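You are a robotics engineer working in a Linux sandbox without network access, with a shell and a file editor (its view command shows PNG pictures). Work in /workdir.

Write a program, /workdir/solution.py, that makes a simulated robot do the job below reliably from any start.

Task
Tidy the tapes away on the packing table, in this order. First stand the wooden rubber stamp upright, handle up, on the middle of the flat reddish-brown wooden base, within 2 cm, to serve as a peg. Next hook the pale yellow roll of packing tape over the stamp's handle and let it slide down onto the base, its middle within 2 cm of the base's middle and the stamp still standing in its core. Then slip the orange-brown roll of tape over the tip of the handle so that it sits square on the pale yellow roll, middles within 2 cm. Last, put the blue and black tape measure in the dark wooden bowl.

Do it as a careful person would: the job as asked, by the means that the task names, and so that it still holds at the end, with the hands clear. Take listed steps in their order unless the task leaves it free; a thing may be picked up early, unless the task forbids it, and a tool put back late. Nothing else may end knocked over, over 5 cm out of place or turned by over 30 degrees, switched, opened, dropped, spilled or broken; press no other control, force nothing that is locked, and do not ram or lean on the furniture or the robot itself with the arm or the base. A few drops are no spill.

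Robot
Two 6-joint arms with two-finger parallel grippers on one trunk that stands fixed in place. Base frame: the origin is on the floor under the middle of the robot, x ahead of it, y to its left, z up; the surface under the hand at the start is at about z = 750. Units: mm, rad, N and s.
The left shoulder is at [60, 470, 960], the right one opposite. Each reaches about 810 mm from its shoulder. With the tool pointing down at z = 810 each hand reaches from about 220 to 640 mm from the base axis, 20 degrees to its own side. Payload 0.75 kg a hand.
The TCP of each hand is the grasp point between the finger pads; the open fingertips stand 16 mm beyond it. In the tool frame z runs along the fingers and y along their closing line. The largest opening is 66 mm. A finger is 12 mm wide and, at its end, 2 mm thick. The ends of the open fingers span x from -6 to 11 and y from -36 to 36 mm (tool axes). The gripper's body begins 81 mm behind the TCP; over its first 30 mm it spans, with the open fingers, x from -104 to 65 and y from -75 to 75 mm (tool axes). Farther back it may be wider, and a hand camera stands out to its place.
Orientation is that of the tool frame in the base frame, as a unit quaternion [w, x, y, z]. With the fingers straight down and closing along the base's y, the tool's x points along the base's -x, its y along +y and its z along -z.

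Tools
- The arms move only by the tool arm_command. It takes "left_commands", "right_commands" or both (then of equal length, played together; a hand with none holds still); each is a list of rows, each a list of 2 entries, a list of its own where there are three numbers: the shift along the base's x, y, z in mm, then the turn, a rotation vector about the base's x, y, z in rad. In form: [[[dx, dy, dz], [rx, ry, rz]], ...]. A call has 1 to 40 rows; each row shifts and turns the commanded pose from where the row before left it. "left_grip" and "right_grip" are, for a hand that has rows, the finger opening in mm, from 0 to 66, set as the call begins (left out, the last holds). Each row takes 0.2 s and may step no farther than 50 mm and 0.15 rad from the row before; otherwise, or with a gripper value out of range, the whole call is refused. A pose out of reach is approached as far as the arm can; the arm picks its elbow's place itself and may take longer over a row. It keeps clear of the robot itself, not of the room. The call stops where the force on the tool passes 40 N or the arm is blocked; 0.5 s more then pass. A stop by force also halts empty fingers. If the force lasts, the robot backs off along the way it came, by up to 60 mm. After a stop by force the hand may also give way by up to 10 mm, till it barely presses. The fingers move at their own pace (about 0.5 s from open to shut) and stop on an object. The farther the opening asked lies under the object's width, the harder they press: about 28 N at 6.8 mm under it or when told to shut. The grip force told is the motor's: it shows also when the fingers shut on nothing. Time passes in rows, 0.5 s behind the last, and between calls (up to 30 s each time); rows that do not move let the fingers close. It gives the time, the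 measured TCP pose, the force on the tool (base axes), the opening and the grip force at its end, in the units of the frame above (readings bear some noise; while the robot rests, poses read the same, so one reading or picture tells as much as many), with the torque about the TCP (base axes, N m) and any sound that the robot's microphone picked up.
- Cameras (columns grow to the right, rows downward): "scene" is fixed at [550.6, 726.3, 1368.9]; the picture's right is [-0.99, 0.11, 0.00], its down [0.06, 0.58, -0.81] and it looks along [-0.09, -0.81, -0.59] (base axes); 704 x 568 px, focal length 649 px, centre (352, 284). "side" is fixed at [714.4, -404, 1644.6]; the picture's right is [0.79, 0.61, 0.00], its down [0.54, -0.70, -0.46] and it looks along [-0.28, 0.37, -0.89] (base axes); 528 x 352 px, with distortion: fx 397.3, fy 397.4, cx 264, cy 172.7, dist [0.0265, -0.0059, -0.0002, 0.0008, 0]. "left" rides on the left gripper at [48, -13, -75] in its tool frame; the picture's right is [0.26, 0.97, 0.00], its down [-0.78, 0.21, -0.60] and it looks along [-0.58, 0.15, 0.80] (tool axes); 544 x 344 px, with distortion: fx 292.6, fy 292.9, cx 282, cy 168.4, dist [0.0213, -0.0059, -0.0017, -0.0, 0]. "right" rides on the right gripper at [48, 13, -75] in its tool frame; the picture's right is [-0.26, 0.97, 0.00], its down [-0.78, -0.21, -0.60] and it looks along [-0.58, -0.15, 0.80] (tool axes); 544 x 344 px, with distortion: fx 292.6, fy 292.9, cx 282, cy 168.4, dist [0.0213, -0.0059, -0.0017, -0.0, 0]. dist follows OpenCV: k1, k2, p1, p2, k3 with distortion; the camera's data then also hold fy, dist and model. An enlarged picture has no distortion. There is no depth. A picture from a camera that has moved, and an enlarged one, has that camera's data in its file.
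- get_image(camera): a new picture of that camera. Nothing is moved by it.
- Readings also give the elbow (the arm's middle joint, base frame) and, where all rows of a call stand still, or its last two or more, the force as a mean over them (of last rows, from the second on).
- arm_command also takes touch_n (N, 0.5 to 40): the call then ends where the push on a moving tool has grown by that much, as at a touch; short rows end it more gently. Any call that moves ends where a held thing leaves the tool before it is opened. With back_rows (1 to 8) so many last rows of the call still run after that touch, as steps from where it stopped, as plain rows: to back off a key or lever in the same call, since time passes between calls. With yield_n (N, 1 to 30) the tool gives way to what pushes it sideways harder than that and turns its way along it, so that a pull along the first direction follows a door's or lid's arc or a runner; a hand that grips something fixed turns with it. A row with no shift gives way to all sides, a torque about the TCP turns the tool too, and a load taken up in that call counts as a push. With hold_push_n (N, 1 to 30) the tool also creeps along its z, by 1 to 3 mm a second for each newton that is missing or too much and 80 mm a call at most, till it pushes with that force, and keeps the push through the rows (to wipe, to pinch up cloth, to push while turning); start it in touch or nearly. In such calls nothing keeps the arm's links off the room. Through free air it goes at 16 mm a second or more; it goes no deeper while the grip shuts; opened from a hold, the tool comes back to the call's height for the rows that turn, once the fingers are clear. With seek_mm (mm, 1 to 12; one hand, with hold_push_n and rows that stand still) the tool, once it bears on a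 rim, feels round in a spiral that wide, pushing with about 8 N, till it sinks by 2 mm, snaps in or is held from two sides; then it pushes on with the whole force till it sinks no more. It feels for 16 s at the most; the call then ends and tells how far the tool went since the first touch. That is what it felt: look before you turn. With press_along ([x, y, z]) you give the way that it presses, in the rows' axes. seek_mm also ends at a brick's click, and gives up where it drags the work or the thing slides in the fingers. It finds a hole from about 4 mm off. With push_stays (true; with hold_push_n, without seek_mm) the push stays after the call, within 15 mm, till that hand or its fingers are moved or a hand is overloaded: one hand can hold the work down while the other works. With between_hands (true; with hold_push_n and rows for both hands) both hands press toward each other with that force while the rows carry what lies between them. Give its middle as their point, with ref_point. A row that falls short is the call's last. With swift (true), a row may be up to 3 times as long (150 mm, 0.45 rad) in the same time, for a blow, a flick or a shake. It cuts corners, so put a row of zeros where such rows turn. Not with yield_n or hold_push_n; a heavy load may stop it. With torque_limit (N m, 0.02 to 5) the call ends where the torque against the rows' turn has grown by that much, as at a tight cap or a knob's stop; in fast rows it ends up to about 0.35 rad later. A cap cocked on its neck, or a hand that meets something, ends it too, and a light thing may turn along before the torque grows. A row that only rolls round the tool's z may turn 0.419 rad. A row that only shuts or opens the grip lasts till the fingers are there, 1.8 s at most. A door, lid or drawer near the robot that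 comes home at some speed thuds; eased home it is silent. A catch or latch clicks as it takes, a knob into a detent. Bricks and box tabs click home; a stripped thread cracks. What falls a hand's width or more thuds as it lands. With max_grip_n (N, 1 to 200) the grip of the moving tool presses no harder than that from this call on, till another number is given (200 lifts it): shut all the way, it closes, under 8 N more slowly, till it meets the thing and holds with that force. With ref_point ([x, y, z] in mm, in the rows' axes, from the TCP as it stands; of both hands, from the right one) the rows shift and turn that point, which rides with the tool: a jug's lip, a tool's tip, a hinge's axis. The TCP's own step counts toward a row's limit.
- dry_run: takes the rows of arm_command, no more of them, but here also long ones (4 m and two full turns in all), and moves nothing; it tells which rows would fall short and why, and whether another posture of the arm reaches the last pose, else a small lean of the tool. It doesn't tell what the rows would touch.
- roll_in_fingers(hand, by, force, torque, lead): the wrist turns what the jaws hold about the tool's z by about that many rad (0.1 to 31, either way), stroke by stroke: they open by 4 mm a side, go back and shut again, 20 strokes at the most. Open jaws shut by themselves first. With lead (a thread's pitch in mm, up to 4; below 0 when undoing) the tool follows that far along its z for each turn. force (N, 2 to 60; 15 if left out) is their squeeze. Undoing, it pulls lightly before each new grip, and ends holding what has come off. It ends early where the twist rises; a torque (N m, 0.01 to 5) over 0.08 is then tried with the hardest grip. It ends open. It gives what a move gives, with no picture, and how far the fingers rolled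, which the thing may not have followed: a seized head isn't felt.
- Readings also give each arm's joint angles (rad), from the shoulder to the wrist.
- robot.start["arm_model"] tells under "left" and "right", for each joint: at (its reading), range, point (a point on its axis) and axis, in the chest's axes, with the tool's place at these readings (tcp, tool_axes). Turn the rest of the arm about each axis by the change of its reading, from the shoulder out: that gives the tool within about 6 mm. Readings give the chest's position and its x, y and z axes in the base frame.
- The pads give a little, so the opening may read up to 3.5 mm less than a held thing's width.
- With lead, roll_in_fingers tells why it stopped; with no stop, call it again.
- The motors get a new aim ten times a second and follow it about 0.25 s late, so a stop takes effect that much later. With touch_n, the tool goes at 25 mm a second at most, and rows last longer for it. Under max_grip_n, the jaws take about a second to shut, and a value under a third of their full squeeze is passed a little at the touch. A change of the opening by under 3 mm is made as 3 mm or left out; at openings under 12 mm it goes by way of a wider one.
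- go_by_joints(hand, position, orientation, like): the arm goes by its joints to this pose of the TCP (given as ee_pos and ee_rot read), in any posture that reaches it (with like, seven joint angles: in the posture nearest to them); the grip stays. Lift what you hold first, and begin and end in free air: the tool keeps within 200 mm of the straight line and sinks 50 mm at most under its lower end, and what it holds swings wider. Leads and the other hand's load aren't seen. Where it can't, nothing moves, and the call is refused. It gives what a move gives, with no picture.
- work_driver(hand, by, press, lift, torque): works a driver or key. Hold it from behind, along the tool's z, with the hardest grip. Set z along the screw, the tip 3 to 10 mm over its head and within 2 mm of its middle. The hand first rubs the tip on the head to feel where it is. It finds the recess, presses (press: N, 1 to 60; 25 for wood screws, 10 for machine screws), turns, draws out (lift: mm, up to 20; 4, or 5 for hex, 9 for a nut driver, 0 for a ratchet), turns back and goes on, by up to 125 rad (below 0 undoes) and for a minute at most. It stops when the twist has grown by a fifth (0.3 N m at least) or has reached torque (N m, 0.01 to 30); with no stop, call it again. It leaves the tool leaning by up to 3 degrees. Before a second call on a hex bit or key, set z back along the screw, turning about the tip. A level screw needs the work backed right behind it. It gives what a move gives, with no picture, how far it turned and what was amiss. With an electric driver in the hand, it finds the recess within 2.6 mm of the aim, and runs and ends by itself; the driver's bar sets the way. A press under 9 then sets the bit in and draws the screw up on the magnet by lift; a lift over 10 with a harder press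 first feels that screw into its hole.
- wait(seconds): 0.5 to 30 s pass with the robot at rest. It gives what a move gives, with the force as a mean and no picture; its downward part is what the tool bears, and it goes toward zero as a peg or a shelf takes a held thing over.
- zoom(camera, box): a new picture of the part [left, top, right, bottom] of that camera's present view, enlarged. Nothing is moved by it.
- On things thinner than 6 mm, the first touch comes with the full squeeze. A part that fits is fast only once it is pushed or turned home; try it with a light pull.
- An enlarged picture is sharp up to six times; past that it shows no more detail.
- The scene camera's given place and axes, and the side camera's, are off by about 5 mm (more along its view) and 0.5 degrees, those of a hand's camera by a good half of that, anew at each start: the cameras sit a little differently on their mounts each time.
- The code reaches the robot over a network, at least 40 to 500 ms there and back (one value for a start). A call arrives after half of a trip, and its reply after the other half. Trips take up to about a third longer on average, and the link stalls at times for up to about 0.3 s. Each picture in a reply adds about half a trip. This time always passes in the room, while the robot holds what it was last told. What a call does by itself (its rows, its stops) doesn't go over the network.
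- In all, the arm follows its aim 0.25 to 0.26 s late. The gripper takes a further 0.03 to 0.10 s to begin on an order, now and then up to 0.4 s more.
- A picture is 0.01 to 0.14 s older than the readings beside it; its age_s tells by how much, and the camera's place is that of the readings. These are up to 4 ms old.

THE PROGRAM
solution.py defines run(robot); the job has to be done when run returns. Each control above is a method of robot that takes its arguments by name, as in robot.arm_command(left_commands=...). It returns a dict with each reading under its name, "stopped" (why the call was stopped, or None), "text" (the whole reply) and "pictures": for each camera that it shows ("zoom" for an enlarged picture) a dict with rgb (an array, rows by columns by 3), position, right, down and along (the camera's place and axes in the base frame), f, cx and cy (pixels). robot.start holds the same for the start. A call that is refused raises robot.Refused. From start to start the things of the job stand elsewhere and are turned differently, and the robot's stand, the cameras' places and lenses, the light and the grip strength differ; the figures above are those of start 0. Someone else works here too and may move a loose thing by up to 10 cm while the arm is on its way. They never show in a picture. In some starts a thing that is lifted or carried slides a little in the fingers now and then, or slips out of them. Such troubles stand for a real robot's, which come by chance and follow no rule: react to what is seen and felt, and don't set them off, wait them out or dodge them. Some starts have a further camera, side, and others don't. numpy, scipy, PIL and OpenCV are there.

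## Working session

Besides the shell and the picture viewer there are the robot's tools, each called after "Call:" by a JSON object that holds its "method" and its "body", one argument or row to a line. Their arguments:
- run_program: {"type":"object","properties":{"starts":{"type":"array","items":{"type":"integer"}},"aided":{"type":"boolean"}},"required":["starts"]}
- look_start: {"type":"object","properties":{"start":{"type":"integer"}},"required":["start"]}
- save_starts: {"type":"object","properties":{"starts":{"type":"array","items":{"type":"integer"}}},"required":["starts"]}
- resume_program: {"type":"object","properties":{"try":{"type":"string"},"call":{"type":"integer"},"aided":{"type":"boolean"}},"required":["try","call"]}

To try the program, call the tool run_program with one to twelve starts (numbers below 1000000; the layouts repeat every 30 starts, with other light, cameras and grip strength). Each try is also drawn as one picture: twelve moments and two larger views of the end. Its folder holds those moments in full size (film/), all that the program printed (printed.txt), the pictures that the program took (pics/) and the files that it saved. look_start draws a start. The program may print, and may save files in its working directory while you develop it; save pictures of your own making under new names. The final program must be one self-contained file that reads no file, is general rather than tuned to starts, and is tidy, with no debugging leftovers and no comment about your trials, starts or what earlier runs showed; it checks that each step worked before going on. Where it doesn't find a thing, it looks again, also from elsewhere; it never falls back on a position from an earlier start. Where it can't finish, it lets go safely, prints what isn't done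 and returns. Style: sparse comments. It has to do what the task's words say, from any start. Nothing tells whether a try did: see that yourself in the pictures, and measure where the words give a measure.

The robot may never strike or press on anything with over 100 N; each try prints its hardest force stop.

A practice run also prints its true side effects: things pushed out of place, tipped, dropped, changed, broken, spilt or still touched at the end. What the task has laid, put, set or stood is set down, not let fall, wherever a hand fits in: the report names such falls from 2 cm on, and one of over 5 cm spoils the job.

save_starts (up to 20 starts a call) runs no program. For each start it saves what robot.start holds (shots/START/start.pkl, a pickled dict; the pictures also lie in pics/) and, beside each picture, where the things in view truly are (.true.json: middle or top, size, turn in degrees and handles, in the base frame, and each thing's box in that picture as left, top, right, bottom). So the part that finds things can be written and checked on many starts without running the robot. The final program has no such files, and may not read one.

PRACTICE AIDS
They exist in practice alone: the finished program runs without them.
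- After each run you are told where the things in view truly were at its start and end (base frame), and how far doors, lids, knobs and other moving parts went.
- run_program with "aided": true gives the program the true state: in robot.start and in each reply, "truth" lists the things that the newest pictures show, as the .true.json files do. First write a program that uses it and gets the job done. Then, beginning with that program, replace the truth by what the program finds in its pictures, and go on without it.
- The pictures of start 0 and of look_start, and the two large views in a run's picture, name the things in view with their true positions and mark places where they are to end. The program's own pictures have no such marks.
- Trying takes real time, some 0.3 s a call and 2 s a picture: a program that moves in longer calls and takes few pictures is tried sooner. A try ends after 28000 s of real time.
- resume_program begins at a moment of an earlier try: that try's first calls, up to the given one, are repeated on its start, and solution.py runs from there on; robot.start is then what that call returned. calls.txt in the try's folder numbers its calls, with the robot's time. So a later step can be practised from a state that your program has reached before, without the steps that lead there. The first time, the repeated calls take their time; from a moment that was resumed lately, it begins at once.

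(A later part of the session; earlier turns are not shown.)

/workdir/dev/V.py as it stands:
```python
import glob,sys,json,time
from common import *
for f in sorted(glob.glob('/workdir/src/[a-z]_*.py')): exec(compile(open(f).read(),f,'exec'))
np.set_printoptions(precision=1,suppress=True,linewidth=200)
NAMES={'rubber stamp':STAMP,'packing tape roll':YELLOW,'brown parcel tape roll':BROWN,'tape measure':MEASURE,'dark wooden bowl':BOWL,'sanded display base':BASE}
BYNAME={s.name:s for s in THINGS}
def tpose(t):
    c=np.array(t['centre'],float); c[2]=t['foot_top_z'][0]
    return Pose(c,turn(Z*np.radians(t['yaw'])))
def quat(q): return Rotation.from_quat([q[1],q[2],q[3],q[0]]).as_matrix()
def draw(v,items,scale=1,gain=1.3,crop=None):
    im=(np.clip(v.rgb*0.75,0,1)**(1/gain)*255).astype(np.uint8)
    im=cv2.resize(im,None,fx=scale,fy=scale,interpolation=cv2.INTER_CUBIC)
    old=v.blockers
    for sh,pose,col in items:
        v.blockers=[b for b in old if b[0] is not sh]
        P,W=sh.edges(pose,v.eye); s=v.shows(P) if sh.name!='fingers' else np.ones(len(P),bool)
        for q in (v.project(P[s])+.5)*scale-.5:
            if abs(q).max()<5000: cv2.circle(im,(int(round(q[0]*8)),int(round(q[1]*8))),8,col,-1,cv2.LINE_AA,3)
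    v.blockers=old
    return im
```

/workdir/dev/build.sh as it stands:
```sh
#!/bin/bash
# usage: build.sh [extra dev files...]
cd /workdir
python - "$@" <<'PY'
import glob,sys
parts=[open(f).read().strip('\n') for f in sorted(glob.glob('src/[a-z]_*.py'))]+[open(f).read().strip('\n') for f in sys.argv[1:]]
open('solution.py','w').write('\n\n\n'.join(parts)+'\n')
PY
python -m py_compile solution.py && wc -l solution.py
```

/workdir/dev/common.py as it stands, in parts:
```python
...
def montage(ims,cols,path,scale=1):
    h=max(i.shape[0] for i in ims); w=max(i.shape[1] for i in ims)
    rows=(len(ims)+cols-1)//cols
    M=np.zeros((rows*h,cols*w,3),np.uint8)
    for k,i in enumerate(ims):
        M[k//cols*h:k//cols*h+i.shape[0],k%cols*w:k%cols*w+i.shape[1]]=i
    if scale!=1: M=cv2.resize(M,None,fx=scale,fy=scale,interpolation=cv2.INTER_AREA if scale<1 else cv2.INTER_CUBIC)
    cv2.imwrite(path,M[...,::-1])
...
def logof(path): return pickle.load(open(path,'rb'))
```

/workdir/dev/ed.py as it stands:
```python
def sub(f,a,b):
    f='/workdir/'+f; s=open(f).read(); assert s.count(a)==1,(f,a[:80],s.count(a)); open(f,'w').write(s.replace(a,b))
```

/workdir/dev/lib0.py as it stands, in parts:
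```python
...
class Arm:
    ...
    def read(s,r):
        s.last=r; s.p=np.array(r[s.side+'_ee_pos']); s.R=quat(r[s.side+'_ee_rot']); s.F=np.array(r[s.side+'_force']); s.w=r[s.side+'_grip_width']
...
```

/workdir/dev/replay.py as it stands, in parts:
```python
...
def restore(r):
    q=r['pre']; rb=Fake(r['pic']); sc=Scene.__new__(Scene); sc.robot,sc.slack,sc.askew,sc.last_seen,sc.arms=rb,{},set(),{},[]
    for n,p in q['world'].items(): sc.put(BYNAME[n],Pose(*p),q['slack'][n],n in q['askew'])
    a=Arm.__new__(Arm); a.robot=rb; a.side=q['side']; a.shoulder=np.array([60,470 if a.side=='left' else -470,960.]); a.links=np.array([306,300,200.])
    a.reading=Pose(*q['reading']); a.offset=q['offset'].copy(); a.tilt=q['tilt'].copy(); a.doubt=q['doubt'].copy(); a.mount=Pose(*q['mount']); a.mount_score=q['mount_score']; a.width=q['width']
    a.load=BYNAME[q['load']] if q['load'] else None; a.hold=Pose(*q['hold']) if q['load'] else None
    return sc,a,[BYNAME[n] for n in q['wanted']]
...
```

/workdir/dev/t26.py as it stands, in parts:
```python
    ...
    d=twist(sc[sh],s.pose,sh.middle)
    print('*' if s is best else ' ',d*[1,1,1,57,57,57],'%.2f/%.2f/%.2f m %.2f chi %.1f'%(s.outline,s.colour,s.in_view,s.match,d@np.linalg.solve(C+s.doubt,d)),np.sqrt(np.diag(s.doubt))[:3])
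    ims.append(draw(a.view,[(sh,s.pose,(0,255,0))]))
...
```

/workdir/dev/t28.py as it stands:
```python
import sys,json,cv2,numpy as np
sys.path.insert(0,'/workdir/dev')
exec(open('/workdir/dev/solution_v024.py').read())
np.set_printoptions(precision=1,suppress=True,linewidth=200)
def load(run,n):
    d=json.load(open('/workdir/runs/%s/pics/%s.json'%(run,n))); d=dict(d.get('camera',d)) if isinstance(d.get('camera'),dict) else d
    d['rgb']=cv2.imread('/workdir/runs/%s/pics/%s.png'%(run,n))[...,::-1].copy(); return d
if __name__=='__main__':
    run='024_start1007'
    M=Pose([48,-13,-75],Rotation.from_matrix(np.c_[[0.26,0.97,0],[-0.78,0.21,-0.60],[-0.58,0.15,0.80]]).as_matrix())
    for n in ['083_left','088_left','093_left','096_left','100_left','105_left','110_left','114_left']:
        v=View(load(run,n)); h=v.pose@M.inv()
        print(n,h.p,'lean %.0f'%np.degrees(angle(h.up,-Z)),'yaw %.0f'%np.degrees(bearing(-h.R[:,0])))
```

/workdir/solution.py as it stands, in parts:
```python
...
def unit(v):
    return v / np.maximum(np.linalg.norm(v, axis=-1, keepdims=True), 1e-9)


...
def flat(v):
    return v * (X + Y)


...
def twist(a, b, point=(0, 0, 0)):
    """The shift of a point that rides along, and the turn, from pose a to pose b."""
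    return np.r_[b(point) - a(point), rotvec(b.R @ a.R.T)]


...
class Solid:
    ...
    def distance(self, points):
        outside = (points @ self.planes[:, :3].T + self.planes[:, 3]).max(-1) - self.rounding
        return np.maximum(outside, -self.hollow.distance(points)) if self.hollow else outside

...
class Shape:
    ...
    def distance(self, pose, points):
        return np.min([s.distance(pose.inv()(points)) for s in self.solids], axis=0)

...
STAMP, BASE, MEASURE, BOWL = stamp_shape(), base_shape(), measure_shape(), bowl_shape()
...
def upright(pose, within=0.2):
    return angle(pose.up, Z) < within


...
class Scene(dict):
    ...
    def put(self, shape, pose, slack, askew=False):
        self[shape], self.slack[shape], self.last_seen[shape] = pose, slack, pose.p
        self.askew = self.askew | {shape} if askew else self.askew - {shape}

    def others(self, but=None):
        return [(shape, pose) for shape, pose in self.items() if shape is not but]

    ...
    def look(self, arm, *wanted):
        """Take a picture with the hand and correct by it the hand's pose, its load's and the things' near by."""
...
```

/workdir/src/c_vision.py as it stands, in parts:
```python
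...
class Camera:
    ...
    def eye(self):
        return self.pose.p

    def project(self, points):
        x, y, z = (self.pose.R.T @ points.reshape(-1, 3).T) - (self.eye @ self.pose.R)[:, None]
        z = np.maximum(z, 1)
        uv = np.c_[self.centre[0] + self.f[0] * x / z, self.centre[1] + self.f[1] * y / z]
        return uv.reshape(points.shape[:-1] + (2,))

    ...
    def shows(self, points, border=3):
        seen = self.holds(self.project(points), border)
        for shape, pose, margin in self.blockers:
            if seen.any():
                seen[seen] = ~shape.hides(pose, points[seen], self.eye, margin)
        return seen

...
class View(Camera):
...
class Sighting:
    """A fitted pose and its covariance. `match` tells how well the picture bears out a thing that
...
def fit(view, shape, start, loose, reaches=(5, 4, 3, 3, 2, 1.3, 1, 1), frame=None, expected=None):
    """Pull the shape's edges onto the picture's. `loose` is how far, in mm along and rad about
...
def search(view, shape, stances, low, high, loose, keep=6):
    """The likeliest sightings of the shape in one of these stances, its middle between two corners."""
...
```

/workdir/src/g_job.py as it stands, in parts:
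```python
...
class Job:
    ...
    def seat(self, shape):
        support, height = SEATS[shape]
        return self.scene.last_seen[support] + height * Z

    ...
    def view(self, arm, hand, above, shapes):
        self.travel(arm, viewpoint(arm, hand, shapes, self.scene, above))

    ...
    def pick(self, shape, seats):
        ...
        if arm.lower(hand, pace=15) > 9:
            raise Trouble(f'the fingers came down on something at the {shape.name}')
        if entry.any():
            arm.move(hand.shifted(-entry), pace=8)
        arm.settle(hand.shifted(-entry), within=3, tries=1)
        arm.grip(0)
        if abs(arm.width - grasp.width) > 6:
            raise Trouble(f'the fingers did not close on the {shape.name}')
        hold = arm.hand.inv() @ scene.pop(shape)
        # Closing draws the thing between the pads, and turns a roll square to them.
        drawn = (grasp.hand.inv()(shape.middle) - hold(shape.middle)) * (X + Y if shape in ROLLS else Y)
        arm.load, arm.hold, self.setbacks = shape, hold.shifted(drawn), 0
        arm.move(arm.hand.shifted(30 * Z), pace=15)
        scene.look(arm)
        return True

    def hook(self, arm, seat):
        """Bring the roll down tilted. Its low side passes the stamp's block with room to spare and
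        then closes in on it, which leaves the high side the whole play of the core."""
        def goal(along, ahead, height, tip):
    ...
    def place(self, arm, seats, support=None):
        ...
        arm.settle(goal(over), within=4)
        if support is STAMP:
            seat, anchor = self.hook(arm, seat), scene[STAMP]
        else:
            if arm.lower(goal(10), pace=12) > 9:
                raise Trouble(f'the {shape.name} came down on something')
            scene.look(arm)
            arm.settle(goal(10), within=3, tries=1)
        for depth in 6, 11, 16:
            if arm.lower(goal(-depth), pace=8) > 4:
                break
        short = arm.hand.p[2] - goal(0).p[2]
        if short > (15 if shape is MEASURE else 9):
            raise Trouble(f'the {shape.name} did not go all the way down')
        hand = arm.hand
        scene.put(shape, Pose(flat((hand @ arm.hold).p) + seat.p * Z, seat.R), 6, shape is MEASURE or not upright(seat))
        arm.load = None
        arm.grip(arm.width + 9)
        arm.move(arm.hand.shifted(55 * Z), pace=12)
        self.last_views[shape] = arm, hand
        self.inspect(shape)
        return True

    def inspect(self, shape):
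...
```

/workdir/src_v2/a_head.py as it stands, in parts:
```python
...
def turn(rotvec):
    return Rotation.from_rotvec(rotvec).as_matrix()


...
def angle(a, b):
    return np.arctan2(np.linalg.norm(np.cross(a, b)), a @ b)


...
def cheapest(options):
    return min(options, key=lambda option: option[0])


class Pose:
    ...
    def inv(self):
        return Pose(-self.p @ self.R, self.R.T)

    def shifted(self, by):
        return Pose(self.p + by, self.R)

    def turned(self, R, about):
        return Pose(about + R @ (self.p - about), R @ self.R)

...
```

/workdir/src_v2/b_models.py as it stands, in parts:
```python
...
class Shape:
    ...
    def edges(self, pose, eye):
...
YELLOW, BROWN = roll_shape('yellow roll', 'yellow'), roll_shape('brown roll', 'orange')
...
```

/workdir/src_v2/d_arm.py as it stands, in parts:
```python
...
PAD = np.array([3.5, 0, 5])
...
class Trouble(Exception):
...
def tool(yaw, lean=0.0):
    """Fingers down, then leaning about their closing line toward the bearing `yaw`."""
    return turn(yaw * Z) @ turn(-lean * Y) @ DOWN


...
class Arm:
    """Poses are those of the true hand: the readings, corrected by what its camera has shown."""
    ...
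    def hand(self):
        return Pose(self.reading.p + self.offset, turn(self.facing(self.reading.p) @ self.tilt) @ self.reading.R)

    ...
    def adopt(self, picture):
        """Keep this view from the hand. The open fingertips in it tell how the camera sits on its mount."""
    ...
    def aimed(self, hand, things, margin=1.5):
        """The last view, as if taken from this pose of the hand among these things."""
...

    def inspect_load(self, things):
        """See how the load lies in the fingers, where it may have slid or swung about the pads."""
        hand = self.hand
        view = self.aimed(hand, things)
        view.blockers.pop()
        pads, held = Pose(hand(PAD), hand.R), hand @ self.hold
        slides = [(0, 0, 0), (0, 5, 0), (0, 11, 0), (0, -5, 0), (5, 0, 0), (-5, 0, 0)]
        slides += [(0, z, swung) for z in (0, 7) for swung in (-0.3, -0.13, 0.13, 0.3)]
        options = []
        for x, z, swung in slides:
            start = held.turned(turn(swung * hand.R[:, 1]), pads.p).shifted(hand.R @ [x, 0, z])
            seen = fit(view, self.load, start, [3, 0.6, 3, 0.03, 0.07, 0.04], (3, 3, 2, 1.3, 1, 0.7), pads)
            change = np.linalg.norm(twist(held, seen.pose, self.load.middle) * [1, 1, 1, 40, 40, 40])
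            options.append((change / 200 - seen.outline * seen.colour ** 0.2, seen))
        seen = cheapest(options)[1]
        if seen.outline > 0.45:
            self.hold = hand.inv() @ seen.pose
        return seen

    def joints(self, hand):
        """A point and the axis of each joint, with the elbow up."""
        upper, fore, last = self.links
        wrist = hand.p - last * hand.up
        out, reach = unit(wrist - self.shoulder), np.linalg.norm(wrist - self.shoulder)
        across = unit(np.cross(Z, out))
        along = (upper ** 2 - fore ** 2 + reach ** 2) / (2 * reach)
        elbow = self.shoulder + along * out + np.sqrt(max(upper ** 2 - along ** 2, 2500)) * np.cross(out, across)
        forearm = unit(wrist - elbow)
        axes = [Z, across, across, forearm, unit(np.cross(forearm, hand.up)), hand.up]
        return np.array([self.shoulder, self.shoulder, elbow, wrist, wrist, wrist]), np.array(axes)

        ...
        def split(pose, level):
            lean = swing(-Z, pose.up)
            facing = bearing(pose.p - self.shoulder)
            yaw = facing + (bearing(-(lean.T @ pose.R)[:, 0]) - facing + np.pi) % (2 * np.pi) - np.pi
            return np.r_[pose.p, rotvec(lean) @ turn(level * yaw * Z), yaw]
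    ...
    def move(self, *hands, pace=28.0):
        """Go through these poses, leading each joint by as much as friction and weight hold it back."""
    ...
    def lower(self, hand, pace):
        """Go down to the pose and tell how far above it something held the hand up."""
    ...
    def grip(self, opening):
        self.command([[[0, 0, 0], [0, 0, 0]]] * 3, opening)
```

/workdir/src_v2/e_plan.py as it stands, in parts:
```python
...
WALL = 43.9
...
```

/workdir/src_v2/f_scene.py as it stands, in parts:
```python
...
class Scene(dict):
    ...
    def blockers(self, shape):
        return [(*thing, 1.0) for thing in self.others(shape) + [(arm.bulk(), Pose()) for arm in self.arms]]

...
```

```bash
cd /workdir/dev; cat > t29.py <<'E'
from t28 import *
run='024_start1007'
M=Pose([48,-13,-75],Rotation.from_matrix(np.c_[[0.26,0.97,0],[-0.78,0.21,-0.60],[-0.58,0.15,0.80]]).as_matrix())
arm=Arm.__new__(Arm); arm.load=None; arm.mount_score=0; arm.width=65.9; arm.offset=np.zeros(3); arm.tilt=np.zeros(3); arm.shoulder=np.array([60,470,960.])
for n in ['000_left','083_left']:
    p=load(run,n); arm.reading=View(p).pose@M.inv(); arm.adopt(p)
print(arm.mount_score,arm.mount.p)
R=tool(0,np.radians(20)); nominal=Pose(35*Z+WALL*R[:,1]-R@PAD,R).inv()
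print('nominal',nominal(BROWN.middle))
ims=[]
def draw(view,shape,pose,col,im):
    P,_=shape.edges(pose,view.eye); uv=view.project(P[view.shows(P)])
    for u in uv: cv2.circle(im,tuple(int(round(c)) for c in u),1,col,-1)
for n in ['088_left','093_left','096_left','100_left','105_left','110_left']:
    p=load(run,n); arm.reading=View(p).pose@M.inv(); arm.width=35 if n<'09' else 11; arm.load=BROWN
    if n<='093_left': arm.hold=nominal
    arm.view=View(p); seen=arm.inspect_load([]); hand=arm.hand; view=arm.view
    im=np.uint8(np.clip(view.rgb[...,::-1]*200,0,255)).copy(); draw(view,BROWN,hand@arm.hold,(0,255,255),im)
    opts=[]
    for z in range(0,50,5):
      for x in (-8,0,8,16):
        for sw in (-0.2,0,0.2):
          pads=Pose(hand(PAD),hand.R); st=(hand@nominal).turned(turn(sw*hand.R[:,1]),pads.p).shifted(hand.R@[x,0,z])
          s=fit(view,BROWN,st,[3,0.6 if n>'09' else 6,3,0.03,0.07,0.04],(3,3,2,1.3,1,0.7),pads); opts.append((-s.outline*s.colour**.2,s))
    b=cheapest(opts)[1]; draw(view,BROWN,b.pose,(0,255,0),im); ims.append(im)
    print(n,'prog',arm.hold(BROWN.middle),'%.2f/%.2f'%(seen.outline,seen.colour),'best',(hand.inv()@b.pose)(BROWN.middle),'%.2f/%.2f'%(b.outline,b.colour),'tilt %.0f'%np.degrees(angle(b.pose.up,Z)),'tip depth %.1f'%(48-b.pose.inv()(hand([3.5,0,16]))[2]),'foot z %.0f'%b.pose.p[2])
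cv2.imwrite('a.png',np.vstack([np.hstack(ims[i:i+3]) for i in (0,3)]))
E
OMP_NUM_THREADS=1 python t29.py
```

```text
0.924722532737937 [ 48.8 -11.5 -74.7]
nominal [  7.3 -43.9  15.5]
088_left prog [  7.3 -43.9  15.5] 0.34/0.61 best [ 18.7 -45.9  48.3] 0.92/0.84 tilt 3 tip depth -11.0 foot z 756
093_left prog [  9.6 -43.9  23.2] 0.61/0.74 best [ 18.3 -42.3  37.9] 0.92/0.83 tilt 2 tip depth 0.4 foot z 759
096_left prog [ 13.6 -44.6  24.5] 0.58/0.26 best [ 18.4 -42.2  38. ] 0.95/0.70 tilt 1 tip depth 0.5 foot z 855
100_left prog [ 12.3 -44.8  27.7] 0.62/0.22 best [ 18.5 -42.3  37.9] 0.94/0.65 tilt 3 tip depth 0.7 foot z 840
105_left prog [ 19.6 -44.2  32.8] 0.60/0.41 best [ 19.1 -42.5  37.5] 0.96/0.72 tilt 3 tip depth 0.0 foot z 853
110_left prog [ 16.  -42.4  38.7] 0.91/0.76 best [ 17.7 -42.4  37.9] 0.81/0.81 tilt 9 tip depth 1.8 foot z 853
```

View /workdir/dev/a.png

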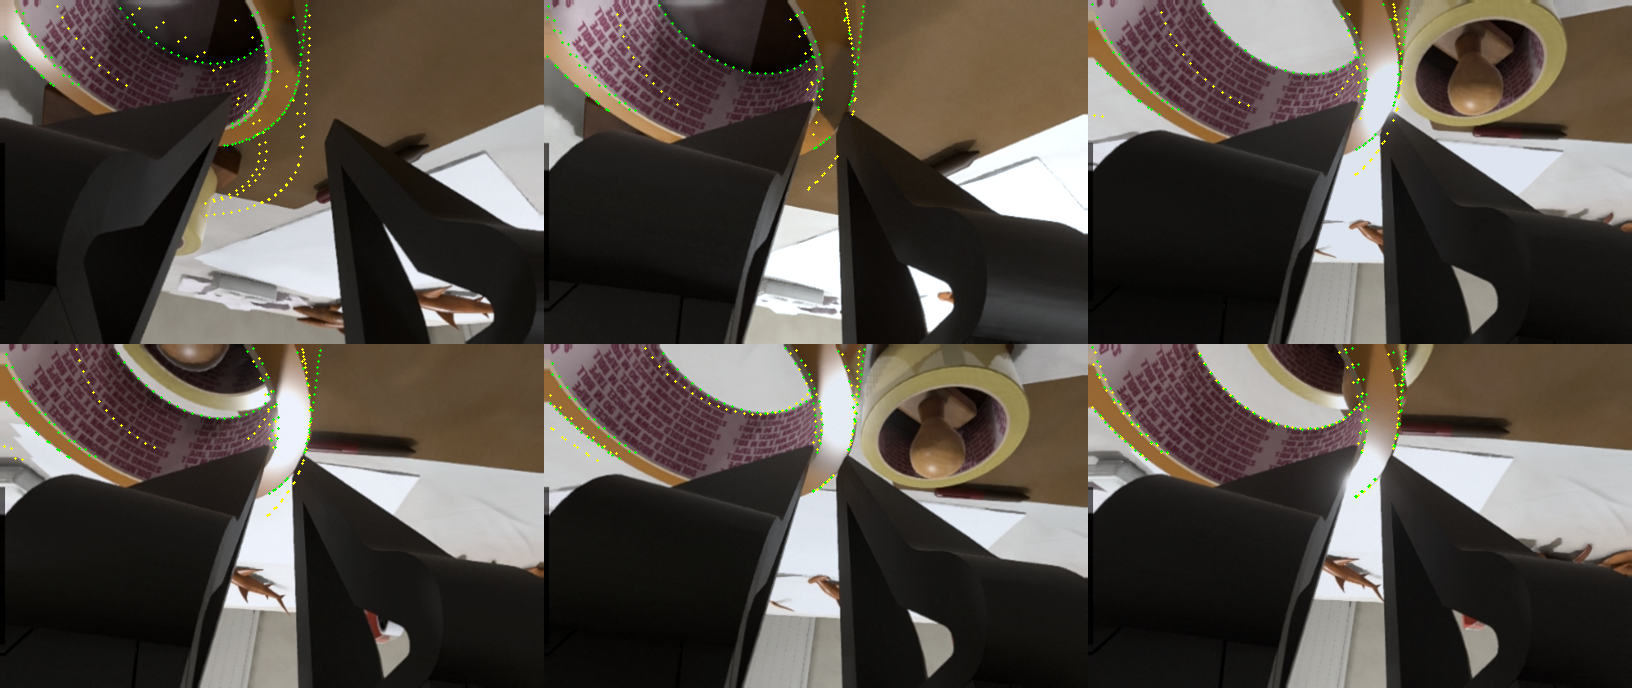

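```bash
cd /workdir/dev; cat replay.py | head -60; cd ../runs; grep -h " load " 01[5-9]*/log.txt 02[0-2]*/log.txt | python -c "
import sys,re,numpy as np
D=[];O=[]
for l in sys.stdin:
    m=re.search(r' d \[(.*?)\] tilt \S+ (\S+?)/',l)
    if m: D.append(np.linalg.norm([float(x) for x in m.group(1).split()])); O.append(float(m.group(2)))
D=np.array(D);O=np.array(O); print(len(D),np.histogram(D,[0,2,4,6,8,10,13,16,20,40])[0],np.histogram(O,[0,.45,.55,.6,.65,.7,.75,.8,.9,1])[0])"
```

```text
# replay logged looks: replay.py run[:start[:idx,idx]] ... ; -v prints each; -d draws
from V import *
class Fake:
    def __init__(s,pic): s.pic=pic; s.start={'pictures':{}}
    def get_image(s,camera): return {'pictures':{camera:s.pic}}
def restore(r):
    q=r['pre']; rb=Fake(r['pic']); sc=Scene.__new__(Scene); sc.robot,sc.slack,sc.askew,sc.last_seen,sc.arms=rb,{},set(),{},[]
    for n,p in q['world'].items(): sc.put(BYNAME[n],Pose(*p),q['slack'][n],n in q['askew'])
    a=Arm.__new__(Arm); a.robot=rb; a.side=q['side']; a.shoulder=np.array([60,470 if a.side=='left' else -470,960.]); a.links=np.array([306,300,200.])
    a.reading=Pose(*q['reading']); a.offset=q['offset'].copy(); a.tilt=q['tilt'].copy(); a.doubt=q['doubt'].copy(); a.mount=Pose(*q['mount']); a.mount_score=q['mount_score']; a.width=q['width']
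    a.load=BYNAME[q['load']] if q['load'] else None; a.hold=Pose(*q['hold']) if q['load'] else None
    return sc,a,[BYNAME[n] for n in q['wanted']]
if __name__=='__main__':
    args=[a for a in sys.argv[1:] if a[0]!='-']; V='-v' in sys.argv; D='-d' in sys.argv
    rel={}; ims=[]; M=[]
    hunts=[]; h0=Scene.hunt
    def h(self,view,shape,*a):
        r=h0(self,view,shape,*a); hunts.append((shape.name[:5],r)); return r
    Scene.hunt=h
    for arg in args:
        run,*rest=arg.split(':')
        for d in sorted(glob.glob('/workdir/runs/%s_start%s'%(run,rest[0] if rest else '*'))):
            if not glob.glob(d+'/log.pkl'): continue
            L=logof(d+'/log.pkl')
            for i,r in enumerate(L):
                if not r['side'] or len(rest)>1 and str(i) not in rest[1].split(','): continue
                sc,a,w=restore(r); hunts.clear(); found=sc.look(a,*w); T=r['truth']
                txt='%s #%d '%(d.split('/')[-1],i)+' '.join('%s%s %.2f/%.2f/%.2f'%(s.name[:5],'~' if s in sc.askew else '',g.outline,g.colour,g.in_view) for s,g in found.items())
                M+=[(s.name,g.match) for s,g in found.items()]
                odd=bool(hunts)
                if hunts: txt+=' HUNT %s'%hunts
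                for s in found:
                    if s.name in T and np.linalg.norm(sc[s](s.middle)-T[s.name]['centre'])>30: txt+=' WRONG '+s.name; odd=True
                if a.load:
                    sup=SEATS[a.load][0]; P=a.hand@a.hold
                    if set(pile_under(a.load))&set(found) and sup in sc and sup.name in T and a.load.name in T:
                        est=P(a.load.middle)-sc[sup](sup.middle); e=(est-np.array(T[a.load.name]['centre'])+T[sup.name]['centre'])@turn(bearing(a.hand.R[:,1])*Z)
                        rel.setdefault((a.load.name[:5],'near' if apart(est,0*Z)<30 else 'far'),[]).append(np.r_[e,np.degrees(angle(P.up,Z))-T[a.load.name]['tilt']]); txt+=' REL %s'%e
                        odd|=np.linalg.norm(e)>8
                if V or odd: print(txt)
                if D:
                    v=a.view; items=[(s,p,(0,255,0) if s in found else (255,0,255)) for s,p in sc.items()]+([(a.load,a.hand@a.hold,(0,200,255))] if a.load else [])
                    a.aimed(a.hand,sc.others()); im=draw(v,items); cv2.putText(im,str(i),(4,22),0,.8,(255,0,0),2); ims.append(im)
    for k,v in sorted(rel.items()): v=np.array(v); print(k,len(v),'mean',v.mean(0),'sd',v.std(0))
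    if not V:
        for s in THINGS: print(s.name,np.round(np.percentile([m for n,m in M if n==s.name] or [0],[0,10,50]),2).tolist(),end='; ')
    if D: n=len(ims); cols=1 if n==1 else 2 if n<=4 else 3; montage(ims,cols,'/workdir/dev/a.png',min(1.4,1500/(cols*544)))
868 [697 113  34  11   5   4   3   1   0] [  4   3   7   5  14  39 123 491 182]
```

```bash
cd /workdir/dev; export OMP_NUM_THREADS=1; cat > t30.py <<'E'
# load-fit regression: new inspect_load against the logged hold
from replay import *
big=0;n=0
for arg in sys.argv[1:]:
  for d in sorted(glob.glob('/workdir/runs/%s_start*'%arg)):
    if not glob.glob(d+'/log.pkl'): continue
    for i,r in enumerate(logof(d+'/log.pkl')):
        if not r['side'] or not r['load']: continue
        sc,a,w=restore(r); a.view=View(r['pic']); s=a.inspect_load(sc.others()); old=Pose(*r['hand']).inv()@Pose(*r['load'][1]); n+=1
        e=twist(old,a.hold,a.load.middle); g=a.load.distance(a.hold,PAD[None])[0]
        if np.linalg.norm(e[:3])>3 or np.linalg.norm(e[3:])>0.07 or g>-2: print(d[-13:],i,a.load.name[:5],e[:3],'%.0f deg'%np.degrees(np.linalg.norm(e[3:])),'%.2f/%.2f'%(s.outline,s.colour),'pad %.1f'%g)
print(n)
E
python - <<'E'
from ed import sub
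sub('src/d_arm.py',"""        slides = [(0, 0, 0), (0, 5, 0), (0, 11, 0), (0, -5, 0), (5, 0, 0), (-5, 0, 0)]
        slides += [(0, z, swung) for z in (0, 7) for swung in (-0.3, -0.13, 0.13, 0.3)]
        options = []
        for x, z, swung in slides:
            start = held.turned(turn(swung * hand.R[:, 1]), pads.p).shifted(hand.R @ [x, 0, z])
""","""        hinge = hand.R[:, 1]
        down = unit(hinge * hinge[2] - Z)
        slides = [(5, 0, 0), (-5, 0, 0)] + [(0, sunk, 0) for sunk in range(-5, 30, 5)]
        slides += [(0, sunk, swung) for sunk in (0, 7, 16) for swung in (-0.3, -0.13, 0.13, 0.3)]
        options = []
        for aside, sunk, swung in slides:
            start = held.turned(turn(swung * hinge), pads.p).shifted(sunk * down + aside * np.cross(down, hinge))
""")
sub('src/g_job.py',"""        arm.move(arm.hand.shifted(30 * Z), pace=15)
        scene.look(arm)
        return True
""","""        arm.move(arm.hand.shifted(30 * Z), pace=15)
        scene.look(arm)
        if shape.distance(arm.hold, PAD[None])[0] > 2:
            self.set_down(arm, origin)
            raise Trouble(f'the {shape.name} has slid to the fingertips')
        return True
""")
sub('src/g_job.py',"""        hold = arm.hand.inv() @ scene.pop(shape)
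""","""        origin = scene.pop(shape)
        hold = arm.hand.inv() @ origin
""")
sub('src/g_job.py',"""        for depth in 6, 11, 16:
            if arm.lower(goal(-depth), pace=8) > 4:
                break
        short = arm.hand.p[2] - goal(0).p[2]
        if short > (15 if shape is MEASURE else 9):
            raise Trouble(f'the {shape.name} did not go all the way down')
        hand = arm.hand
        scene.put(shape, Pose(flat((hand @ arm.hold).p) + seat.p * Z, seat.R), 6, shape is MEASURE or not upright(seat))
        arm.load = None
        arm.grip(arm.width + 9)
        arm.move(arm.hand.shifted(55 * Z), pace=12)
        self.last_views[shape] = arm, hand
        self.inspect(shape)
        return True
""","""        self.set_down(arm, goal(0) @ arm.hold)
        self.inspect(shape)
        return True

    def set_down(self, arm, seat):
        \"\"\"Lower the load till the seat bears it, and let go.\"\"\"
        shape, goal = arm.load, seat @ arm.hold.inv()
        for depth in 6, 11, 16:
            if arm.lower(goal.shifted(-depth * Z), pace=8) > 4:
                break
        if arm.hand.p[2] - goal.p[2] > (15 if shape is MEASURE else 9):
            raise Trouble(f'the {shape.name} did not go all the way down')
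        pose = Pose(flat((arm.hand @ arm.hold).p) + seat.p * Z, seat.R)
        self.scene.put(shape, pose, 6, shape is MEASURE or not upright(seat))
        self.last_views[shape], arm.load = (arm, arm.hand), None
        arm.grip(arm.width + 9)
        arm.move(arm.hand.shifted(55 * Z), pace=12)
""")
E
./build.sh; head -20 V.py | grep -n "exec\|import\|solution"; sed -i 's#/workdir/dev/solution_v024.py#/workdir/solution.py#' t28.py; python t29.py | cut -c1-110; timeout 500 python t30.py 021 022 016
```

```text
1458 solution.py
1:import glob,sys,json,time
2:from common import *
3:for f in sorted(glob.glob('/workdir/src/[a-z]_*.py')): exec(compile(open(f).read(),f,'exec'))
0.924722532737937 [ 48.8 -11.5 -74.7]
nominal [  7.3 -43.9  15.5]
088_left prog [  7.3 -43.9  15.5] 0.40/0.75 best [ 18.7 -45.9  48.3] 0.92/0.84 tilt 3 tip depth -11.0 foot z 7
093_left prog [ 18.3 -42.3  37.8] 0.93/0.85 best [ 18.3 -42.3  37.9] 0.92/0.83 tilt 2 tip depth 0.4 foot z 759
096_left prog [ 18.6 -42.2  37.7] 0.97/0.70 best [ 18.4 -42.2  38. ] 0.95/0.70 tilt 1 tip depth 0.5 foot z 855
100_left prog [ 18.5 -42.3  37.8] 0.93/0.63 best [ 18.5 -42.3  37.9] 0.94/0.65 tilt 3 tip depth 0.7 foot z 840
105_left prog [ 19.5 -42.5  36.9] 0.97/0.71 best [ 19.1 -42.5  37.5] 0.96/0.72 tilt 3 tip depth 0.0 foot z 853
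110_left prog [ 16.1 -42.4  38.6] 0.90/0.76 best [ 17.7 -42.4  37.9] 0.81/0.81 tilt 9 tip depth 1.8 foot z 853
/021_start142 10 yello [ 4.9  1.3 -5.9] 18 deg 0.73/0.98 pad -4.4
/021_start144 19 yello [-1.9 -0.9  3.3] 2 deg 0.76/0.75 pad -5.1
/021_start144 20 yello [-2.  -0.8  2.9] 2 deg 0.82/0.73 pad -5.1
/021_start157 10 yello [ 5.9  0.  -8.4] 2 deg 0.72/0.61 pad -5.3
/022_start214 11 yello [ 3.9  0.6 -4.6] 3 deg 0.79/0.35 pad -5.2
/022_start215 31 tape  [-0.9 -0.1 -2.8] 5 deg 0.77/0.97 pad -15.0
/022_start216 18 brown [-0.5  1.1  4.7] 3 deg 0.91/0.78 pad -3.1
/022_start216 24 tape  [  9.2   0.  -11.2] 10 deg 0.54/0.55 pad -15.4
/022_start218 10 yello [-1.8 -0.7  2.8] 2 deg 0.84/0.64 pad -5.0
/022_start218 12 yello [ 0.  0. -0.] 0 deg 0.91/0.53 pad -0.8
/022_start218 13 yello [-0. -0.  0.] 0 deg 0.95/0.56 pad 0.5
/022_start219 20 brown [ 2.5  0.5 -3.2] 3 deg 0.84/0.51 pad -5.5
/022_start220 17 brown [-0.  -0.   0.1] 1 deg 0.87/0.80 pad 0.8
/022_start220 18 brown [ 0.  0. -0.] 0 deg 0.91/0.61 pad 2.0
/022_start220 19 brown [-0.  0. -0.] 0 deg 0.92/0.70 pad 2.6
/022_start220 20 brown [-0.  -0.   0.1] 0 deg 0.91/0.71 pad 2.7
s/016_start20 24 tape  [ 8.1 -0.1  8. ] 1 deg 0.77/0.98 pad -6.1
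s/016_start20 25 tape  [ 9.  -0.3  3.6] 4 deg 0.78/0.96 pad -5.0
s/016_start20 26 tape  [ 5.4 -0.3  2.2] 1 deg 0.71/0.92 pad -4.6
s/016_start25 38 tape  [1.8 0.7 3.1] 18 deg 0.65/0.85 pad -14.9
s/016_start25 41 tape  [ 0.8 -0.1 -1.1] 9 deg 0.72/0.91 pad -13.8
ns/016_start8 20 brown [ 2.3 -0.5 -3.1] 2 deg 0.82/0.69 pad -5.4
ns/016_start9 17 brown [-2.4 -0.7  3.1] 2 deg 0.82/0.72 pad -5.1
ns/016_start9 24 tape  [ 2.8  0.2 -2.9] 20 deg 0.66/0.73 pad -14.9
ns/016_start9 25 tape  [ 2.8 -0.1 -1.1] 11 deg 0.72/0.82 pad -14.1
ns/016_start9 27 tape  [-1.9 -0.5  1.3] 7 deg 0.72/0.85 pad -14.0
453
```

```bash
cd /workdir/dev; export OMP_NUM_THREADS=1; cat > t31.py <<'E'
from replay import *
ims=[]
for arg in sys.argv[1:]:
    run,st,i=arg.split(':'); L=logof('/workdir/runs/%s_start%s/log.pkl'%(run,st)); r=L[int(i)]
    sc,a,w=restore(r); a.view=View(r['pic']); pre=a.hold; s=a.inspect_load(sc.others()); old=Pose(*r['hand']).inv()@Pose(*r['load'][1])
    nx=L[int(i)+1]; nxt=Pose(*nx['hand']).inv()@Pose(*nx['load'][1]) if nx['load'] else old
    so=Sighting(a.view,a.load,a.hand@old,np.eye(6)); m=a.load.middle
    print(arg,'pre',pre(m),'old',old(m),'%.2f/%.2f'%(so.outline,so.colour),'new',a.hold(m),'%.2f/%.2f'%(s.outline,s.colour),'next',nxt(m),'tilts',[round(np.degrees(angle((a.hand@h).up,Z))) for h in (old,a.hold)],'true',r['truth'][a.load.name]['tilt'])
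    ims.append(draw(a.view,[(a.load,a.hand@old,(0,200,255)),(a.load,a.hand@a.hold,(0,255,0))]))
montage(ims,3 if len(ims)>4 else 2,'/workdir/dev/a.png',0.92 if len(ims)>4 else 1.3)
E
python t31.py 021:142:10 021:157:10 022:216:24 016:20:24 016:25:38 016:9:24
```

```text
021:142:10 pre [13.7 43.9 15.4] old [16.3 42.2 16. ] 0.89/0.78 new [21.2 43.5 10.2] 0.73/0.98 next [17.5 42.  15.4] tilts [1, 17] true 1
021:157:10 pre [13.7 43.9 14.2] old [12.8 43.3 16.5] 0.68/0.85 new [18.7 43.4  8.1] 0.72/0.61 next [16.8 42.2 13.8] tilts [1, 1] true 1
022:216:24 pre [ 8.7  0.  11.3] old [ 2.7 -0.1 27. ] 0.59/0.64 new [11.9 -0.  15.8] 0.54/0.55 next [ 0.3 -0.1 30. ] tilts [1, 11] true 1
016:20:24 pre [ 7.8 -0.  11.8] old [ 7.8  0.2 19.6] 0.37/0.74 new [15.8  0.1 27.6] 0.77/0.98 next [ 7.2 -0.9 25.1] tilts [2, 1] true 1
016:25:38 pre [ 0.9 -0.  13.1] old [-0.9 -1.3 10.5] 0.46/0.76 new [ 0.9 -0.6 13.6] 0.65/0.85 next [ 0.4 -1.5 10.3] tilts [17, 1] true 1
016:9:24 pre [ 2.2 -0.  11.6] old [ 3.3 -1.  15. ] 0.50/0.76 new [ 6.2 -0.8 12.1] 0.66/0.73 next [ 3.9 -1.3 13.8] tilts [17, 4] true 1
```

View /workdir/dev/a.png

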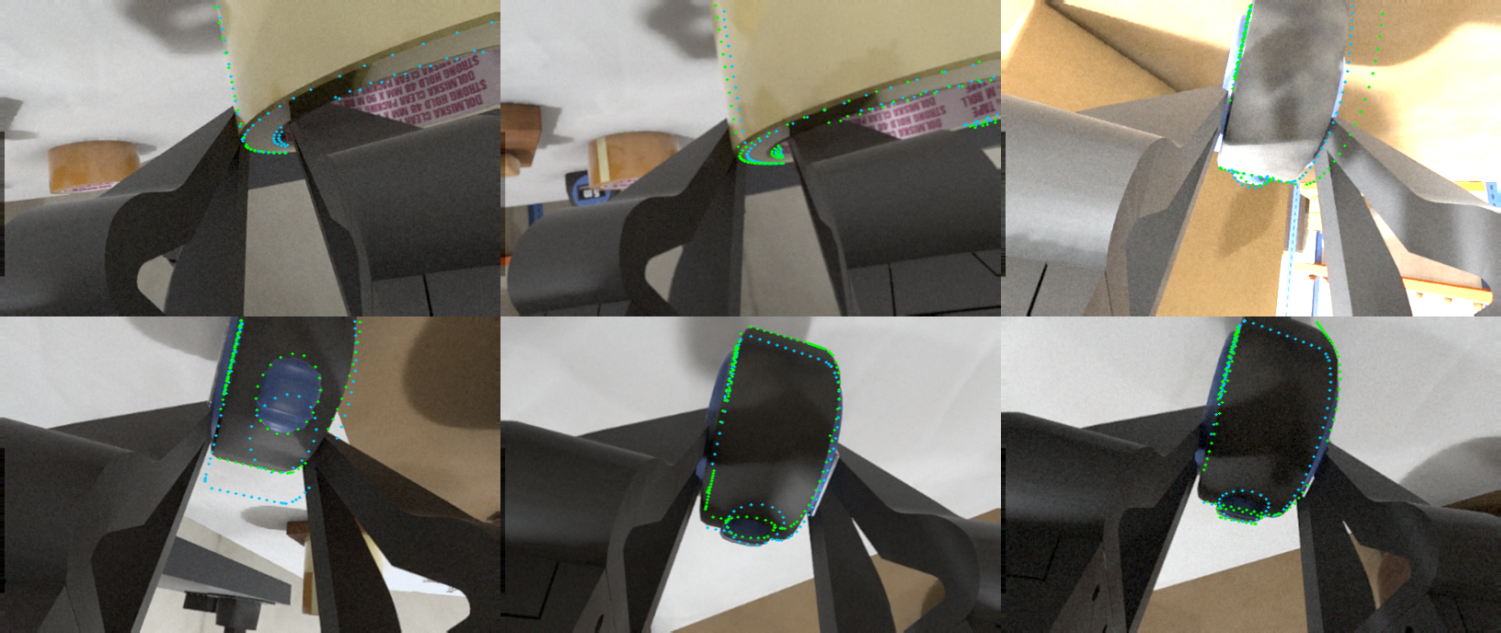

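```bash
cd /workdir/dev; export OMP_NUM_THREADS=1; python - <<'E'
import re
p='/workdir/src/d_arm.py'; s=open(p).read()
a=s.index('    def inspect_load'); b=s.index('    def joints')
s=s[:a]+'''    def inspect_load(self, things):
        """See how the load lies in the fingers, where it may have slid or swung about the pads."""
        def tried(pose, aside, sunk, swung):
            start = pose.turned(turn(swung * hinge), pads.p).shifted(sunk * down + aside * np.cross(down, hinge))
            seen = fit(view, self.load, start, [3, 0.6, 3, 0.03, 0.07, 0.04], (3, 3, 2, 1.3, 1, 0.7), pads)
            change = np.linalg.norm(twist(held, seen.pose, self.load.middle) * [1, 1, 1, 40, 40, 40])
            return change / 200 - seen.outline * seen.colour ** 0.2, seen

        hand = self.hand
        view = self.aimed(hand, things)
        view.blockers.pop()
        pads, held, hinge = Pose(hand(PAD), hand.R), hand @ self.hold, hand.R[:, 1]
        down = unit(hinge * hinge[2] - Z)
        options = [tried(held, aside, sunk, 0) for aside in (-5, 0, 5) for sunk in range(-5, 30, 5)]
        options += [tried(held, 0, sunk, swung) for sunk in (0, 7, 16) for swung in (-0.3, -0.13, 0.13, 0.3)]
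        seen = cheapest(options)[1]
        if seen.outline < 0.85:
            options += [tried(seen.pose, *way * shake) for shake in np.diag([4, 4, 0.1]) for way in (1, -1)]
            seen = cheapest(options)[1]
        if seen.outline > 0.45:
            self.hold = hand.inv() @ seen.pose
        return seen

'''+s[b:]
open(p,'w').write(s)
E
./build.sh; time python t31.py 021:142:10 021:157:10 022:216:24 022:216:25 022:216:26 022:214:11;  timeout 540 python t30.py 021 022
```

```text
1460 solution.py
021:142:10 pre [13.7 43.9 15.4] old [16.3 42.2 16. ] 0.89/0.78 new [15.5 42.1 17.2] 0.86/0.80 next [17.5 42.  15.4] tilts [1, 1] true 1
021:157:10 pre [13.7 43.9 14.2] old [12.8 43.3 16.5] 0.68/0.85 new [18.4 43.   8.4] 0.75/0.64 next [16.8 42.2 13.8] tilts [1, 1] true 1
022:216:24 pre [ 8.7  0.  11.3] old [ 2.7 -0.1 27. ] 0.59/0.64 new [ 0.7 -0.1 29.5] 0.82/0.63 next [ 0.3 -0.1 30. ] tilts [1, 2] true 1
022:216:25 pre [ 2.7 -0.1 27. ] old [ 0.3 -0.1 30. ] 0.85/0.83 new [ 0.3 -0.1 30. ] 0.85/0.83 next [-0.5 -0.1 30.3] tilts [5, 5] true 2
022:216:26 pre [ 0.3 -0.1 30. ] old [-0.5 -0.1 30.3] 0.80/0.73 new [-0.2 -0.1 30.2] 0.81/0.73 next [-0.4 -0.1 30.6] tilts [3, 3] true 3
022:214:11 pre [ 7.5 44.1 15.2] old [ 3.9 43.8 19.4] 0.83/0.34 new [ 6.3 43.7 17.4] 0.80/0.35 next [ 5.3 43.6 18.5] tilts [4, 3] true 5
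/021_start144 4 stamp [ 1.4  1.5 -0.6] 5 deg 0.77/0.67 pad -12.5
/021_start144 19 yello [-2.  -0.9  3.4] 2 deg 0.76/0.75 pad -5.1
/021_start144 20 yello [-2.  -0.8  2.9] 2 deg 0.82/0.73 pad -5.1
/021_start157 10 yello [ 5.6 -0.3 -8.1] 3 deg 0.75/0.64 pad -5.3
/022_start213 10 yello [-3.1 -0.9  4.6] 2 deg 0.85/0.66 pad -5.0
/022_start213 11 yello [-3.1 -0.7  4.2] 3 deg 0.82/0.42 pad -5.0
/022_start213 12 yello [-3.1 -1.   4.4] 2 deg 0.85/0.42 pad -5.0
/022_start214 11 yello [ 2.4 -0.1 -2. ] 2 deg 0.80/0.35 pad -5.5
/022_start215 21 brown [ 2.3 -1.9 -5.7] 3 deg 0.88/0.45 pad -4.2
/022_start215 31 tape  [-1.  -0.1 -2.8] 5 deg 0.77/0.97 pad -15.0
/022_start216 18 brown [-0.5  1.1  4.7] 3 deg 0.91/0.78 pad -3.1
/022_start216 24 tape  [-2.  -0.1  2.5] 1 deg 0.82/0.63 pad -7.9
/022_start218 10 yello [-1.8 -0.7  2.7] 2 deg 0.87/0.63 pad -5.0
/022_start218 12 yello [-0.1 -0.1  0.1] 1 deg 0.91/0.56 pad -0.6
/022_start218 13 yello [-0. -0.  0.] 0 deg 0.95/0.56 pad 0.5
/022_start218 18 brown [ 1.3 -1.2 -3.1] 3 deg 0.90/0.75 pad -5.5
/022_start219 10 yello [-2.7 -0.7  3.9] 2 deg 0.85/0.48 pad -5.1
/022_start220 11 yello [-2.9 -0.7  4.3] 2 deg 0.86/0.41 pad -5.0
/022_start220 17 brown [-0.   0.   0.1] 0 deg 0.87/0.83 pad 0.8
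/022_start220 18 brown [ 0.1  0.  -0.1] 0 deg 0.91/0.61 pad 1.9
/022_start220 19 brown [-0.  0. -0.] 0 deg 0.92/0.70 pad 2.6
/022_start220 20 brown [ 0. -0. -0.] 1 deg 0.95/0.70 pad 2.6
322
real	0m4.513s
user	0m4.433s
sys	0m0.080s
```

```bash
cd /workdir/dev; export OMP_NUM_THREADS=1; for s in 022:213:10,11,12,13 022:220:11,12 021:144:19,20,21 022:219:10,11,12 022:216:18,19; do IFS=: read r st ii <<<$s; python replay.py $s -v | grep '#' | sed 's/.*_start//; s/ [a-z].*REL/ REL/' | cut -c1-60 | tr '\n' ';'; echo; for i in ${ii//,/ }; do grep -A1 " #$i " ../runs/${r}_start$st/log.txt | grep load | sed 's/  */ /g; s/.*load/   old/'| cut -c1-120; done; done; python t31.py 022:213:11 022:220:11 021:144:19 022:219:10
```

```text
213 #10 ;213 #11 REL [ 1.  -1.9 -1.1];213 #12 REL [-0.9  1.5  3. ];213 #13 REL [ 0.5 -0.4  0.5];
   old [ 7.9 44.1 14.8] d [ 2. 0.2 -3.5] tilt 2.7 0.87/0.60/0.18
   old [ 7.9 44. 15.3] d [ 0. -0.1 0.4] tilt 2.4 0.76/0.32/0.18 REL dist 72 err [1.9 2.1 2.4] true tilt 5
   old [ 8.1 44.1 15.1] d [ 0.2 0.1 -0.2] tilt 0.5 0.89/0.31/0.18 REL dist 4 err [0.3 5.2 6.4] true tilt 3
   old [ 5.7 43.1 18.8] d [-2.3 -1. 3.7] tilt 15.5 0.91/0.45/0.16 REL dist 6 err [ 0.5 -0.3 0.5] true tilt 16
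220 #11 REL [ 1.4 -1.2 -1.1];220 #12 ;
   old [ 7.9 44. 14.7] d [-0.3 0. 0.3] tilt 2.5 0.79/0.36/0.20 REL dist 70 err [2.4 2.7 2.4] true tilt 4
   old [ 6.8 43.5 16.6] d [-1.1 -0.5 1.9] tilt 0.9 0.87/0.42/0.20
144 #19 REL [ 1.2 -0.1 -0.8];144 #20 REL [-0.8  1.1  2.4];144 #21 REL [1.3 2.2 3.3];
   old [ 6.4 44.2 16.7] d [ 1. 0.5 -1.7] tilt 0.9 0.77/0.71/0.19 REL dist 49 err [2.1 2.5 2.1] true tilt 2
   old [ 6.9 44.2 16.6] d [ 0.5 -0. -0.1] tilt 1.4 0.80/0.70/0.20 REL dist 4 err [0.1 3.6 4.9] true tilt 2
   old [ 6.3 44.2 16.5] d [-0.6 -0. -0.1] tilt 15.2 0.86/0.87/0.17 REL dist 9 err [1.3 2.2 3.3] true tilt 16
219 #10 ;219 #11 REL [0.8 2.1 2.8];219 #12 ;
   old [ 8.2 44.1 14.9] d [ 2.2 0.2 -3.7] tilt 2.7 0.87/0.49/0.18
   old [ 8.2 44. 15. ] d [ 0. -0.1 0.2] tilt 4.1 0.86/0.48/0.18 REL dist 121 err [0.8 2.2 2.8] true tilt 5
   old [ 7.6 43.7 16.5] d [-0.6 -0.3 1.4] tilt 0.8 0.87/0.70/0.17
216 #18 REL [1.  0.7 0.9];216 #19 ;
   old [ 9.4 -43.4 20.9] d [-2.4 -1.1 9.1] tilt 19.1 0.83/0.65/0.19 REL dist 135 err [-0. 4. 4.4] true tilt 18
   old [ 9.2 -42.8 26. ] d [-0.2 0.6 5.1] tilt 5.2 0.92/0.61/0.22
022:213:11 pre [ 7.9 44.1 14.8] old [ 7.9 44.  15.3] 0.76/0.32 new [ 4.8 43.2 19.5] 0.82/0.42 next [ 8.1 44.1 15.1] tilts [2, 4] true 5
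022:220:11 pre [ 8.2 43.9 14.4] old [ 7.9 44.  14.7] 0.79/0.36 new [ 5.  43.2 19. ] 0.86/0.41 next [ 6.8 43.5 16.6] tilts [2, 4] true 4
021:144:19 pre [ 5.4 43.7 18.4] old [ 6.4 44.2 16.7] 0.77/0.71 new [ 4.4 43.3 20.1] 0.76/0.75 next [ 6.9 44.2 16.6] tilts [1, 2] true 2
022:219:10 pre [ 6.  43.9 18.6] old [ 8.2 44.1 14.9] 0.87/0.49 new [ 5.5 43.4 18.8] 0.85/0.48 next [ 8.2 44.  15. ] tilts [3, 1] true 0
```

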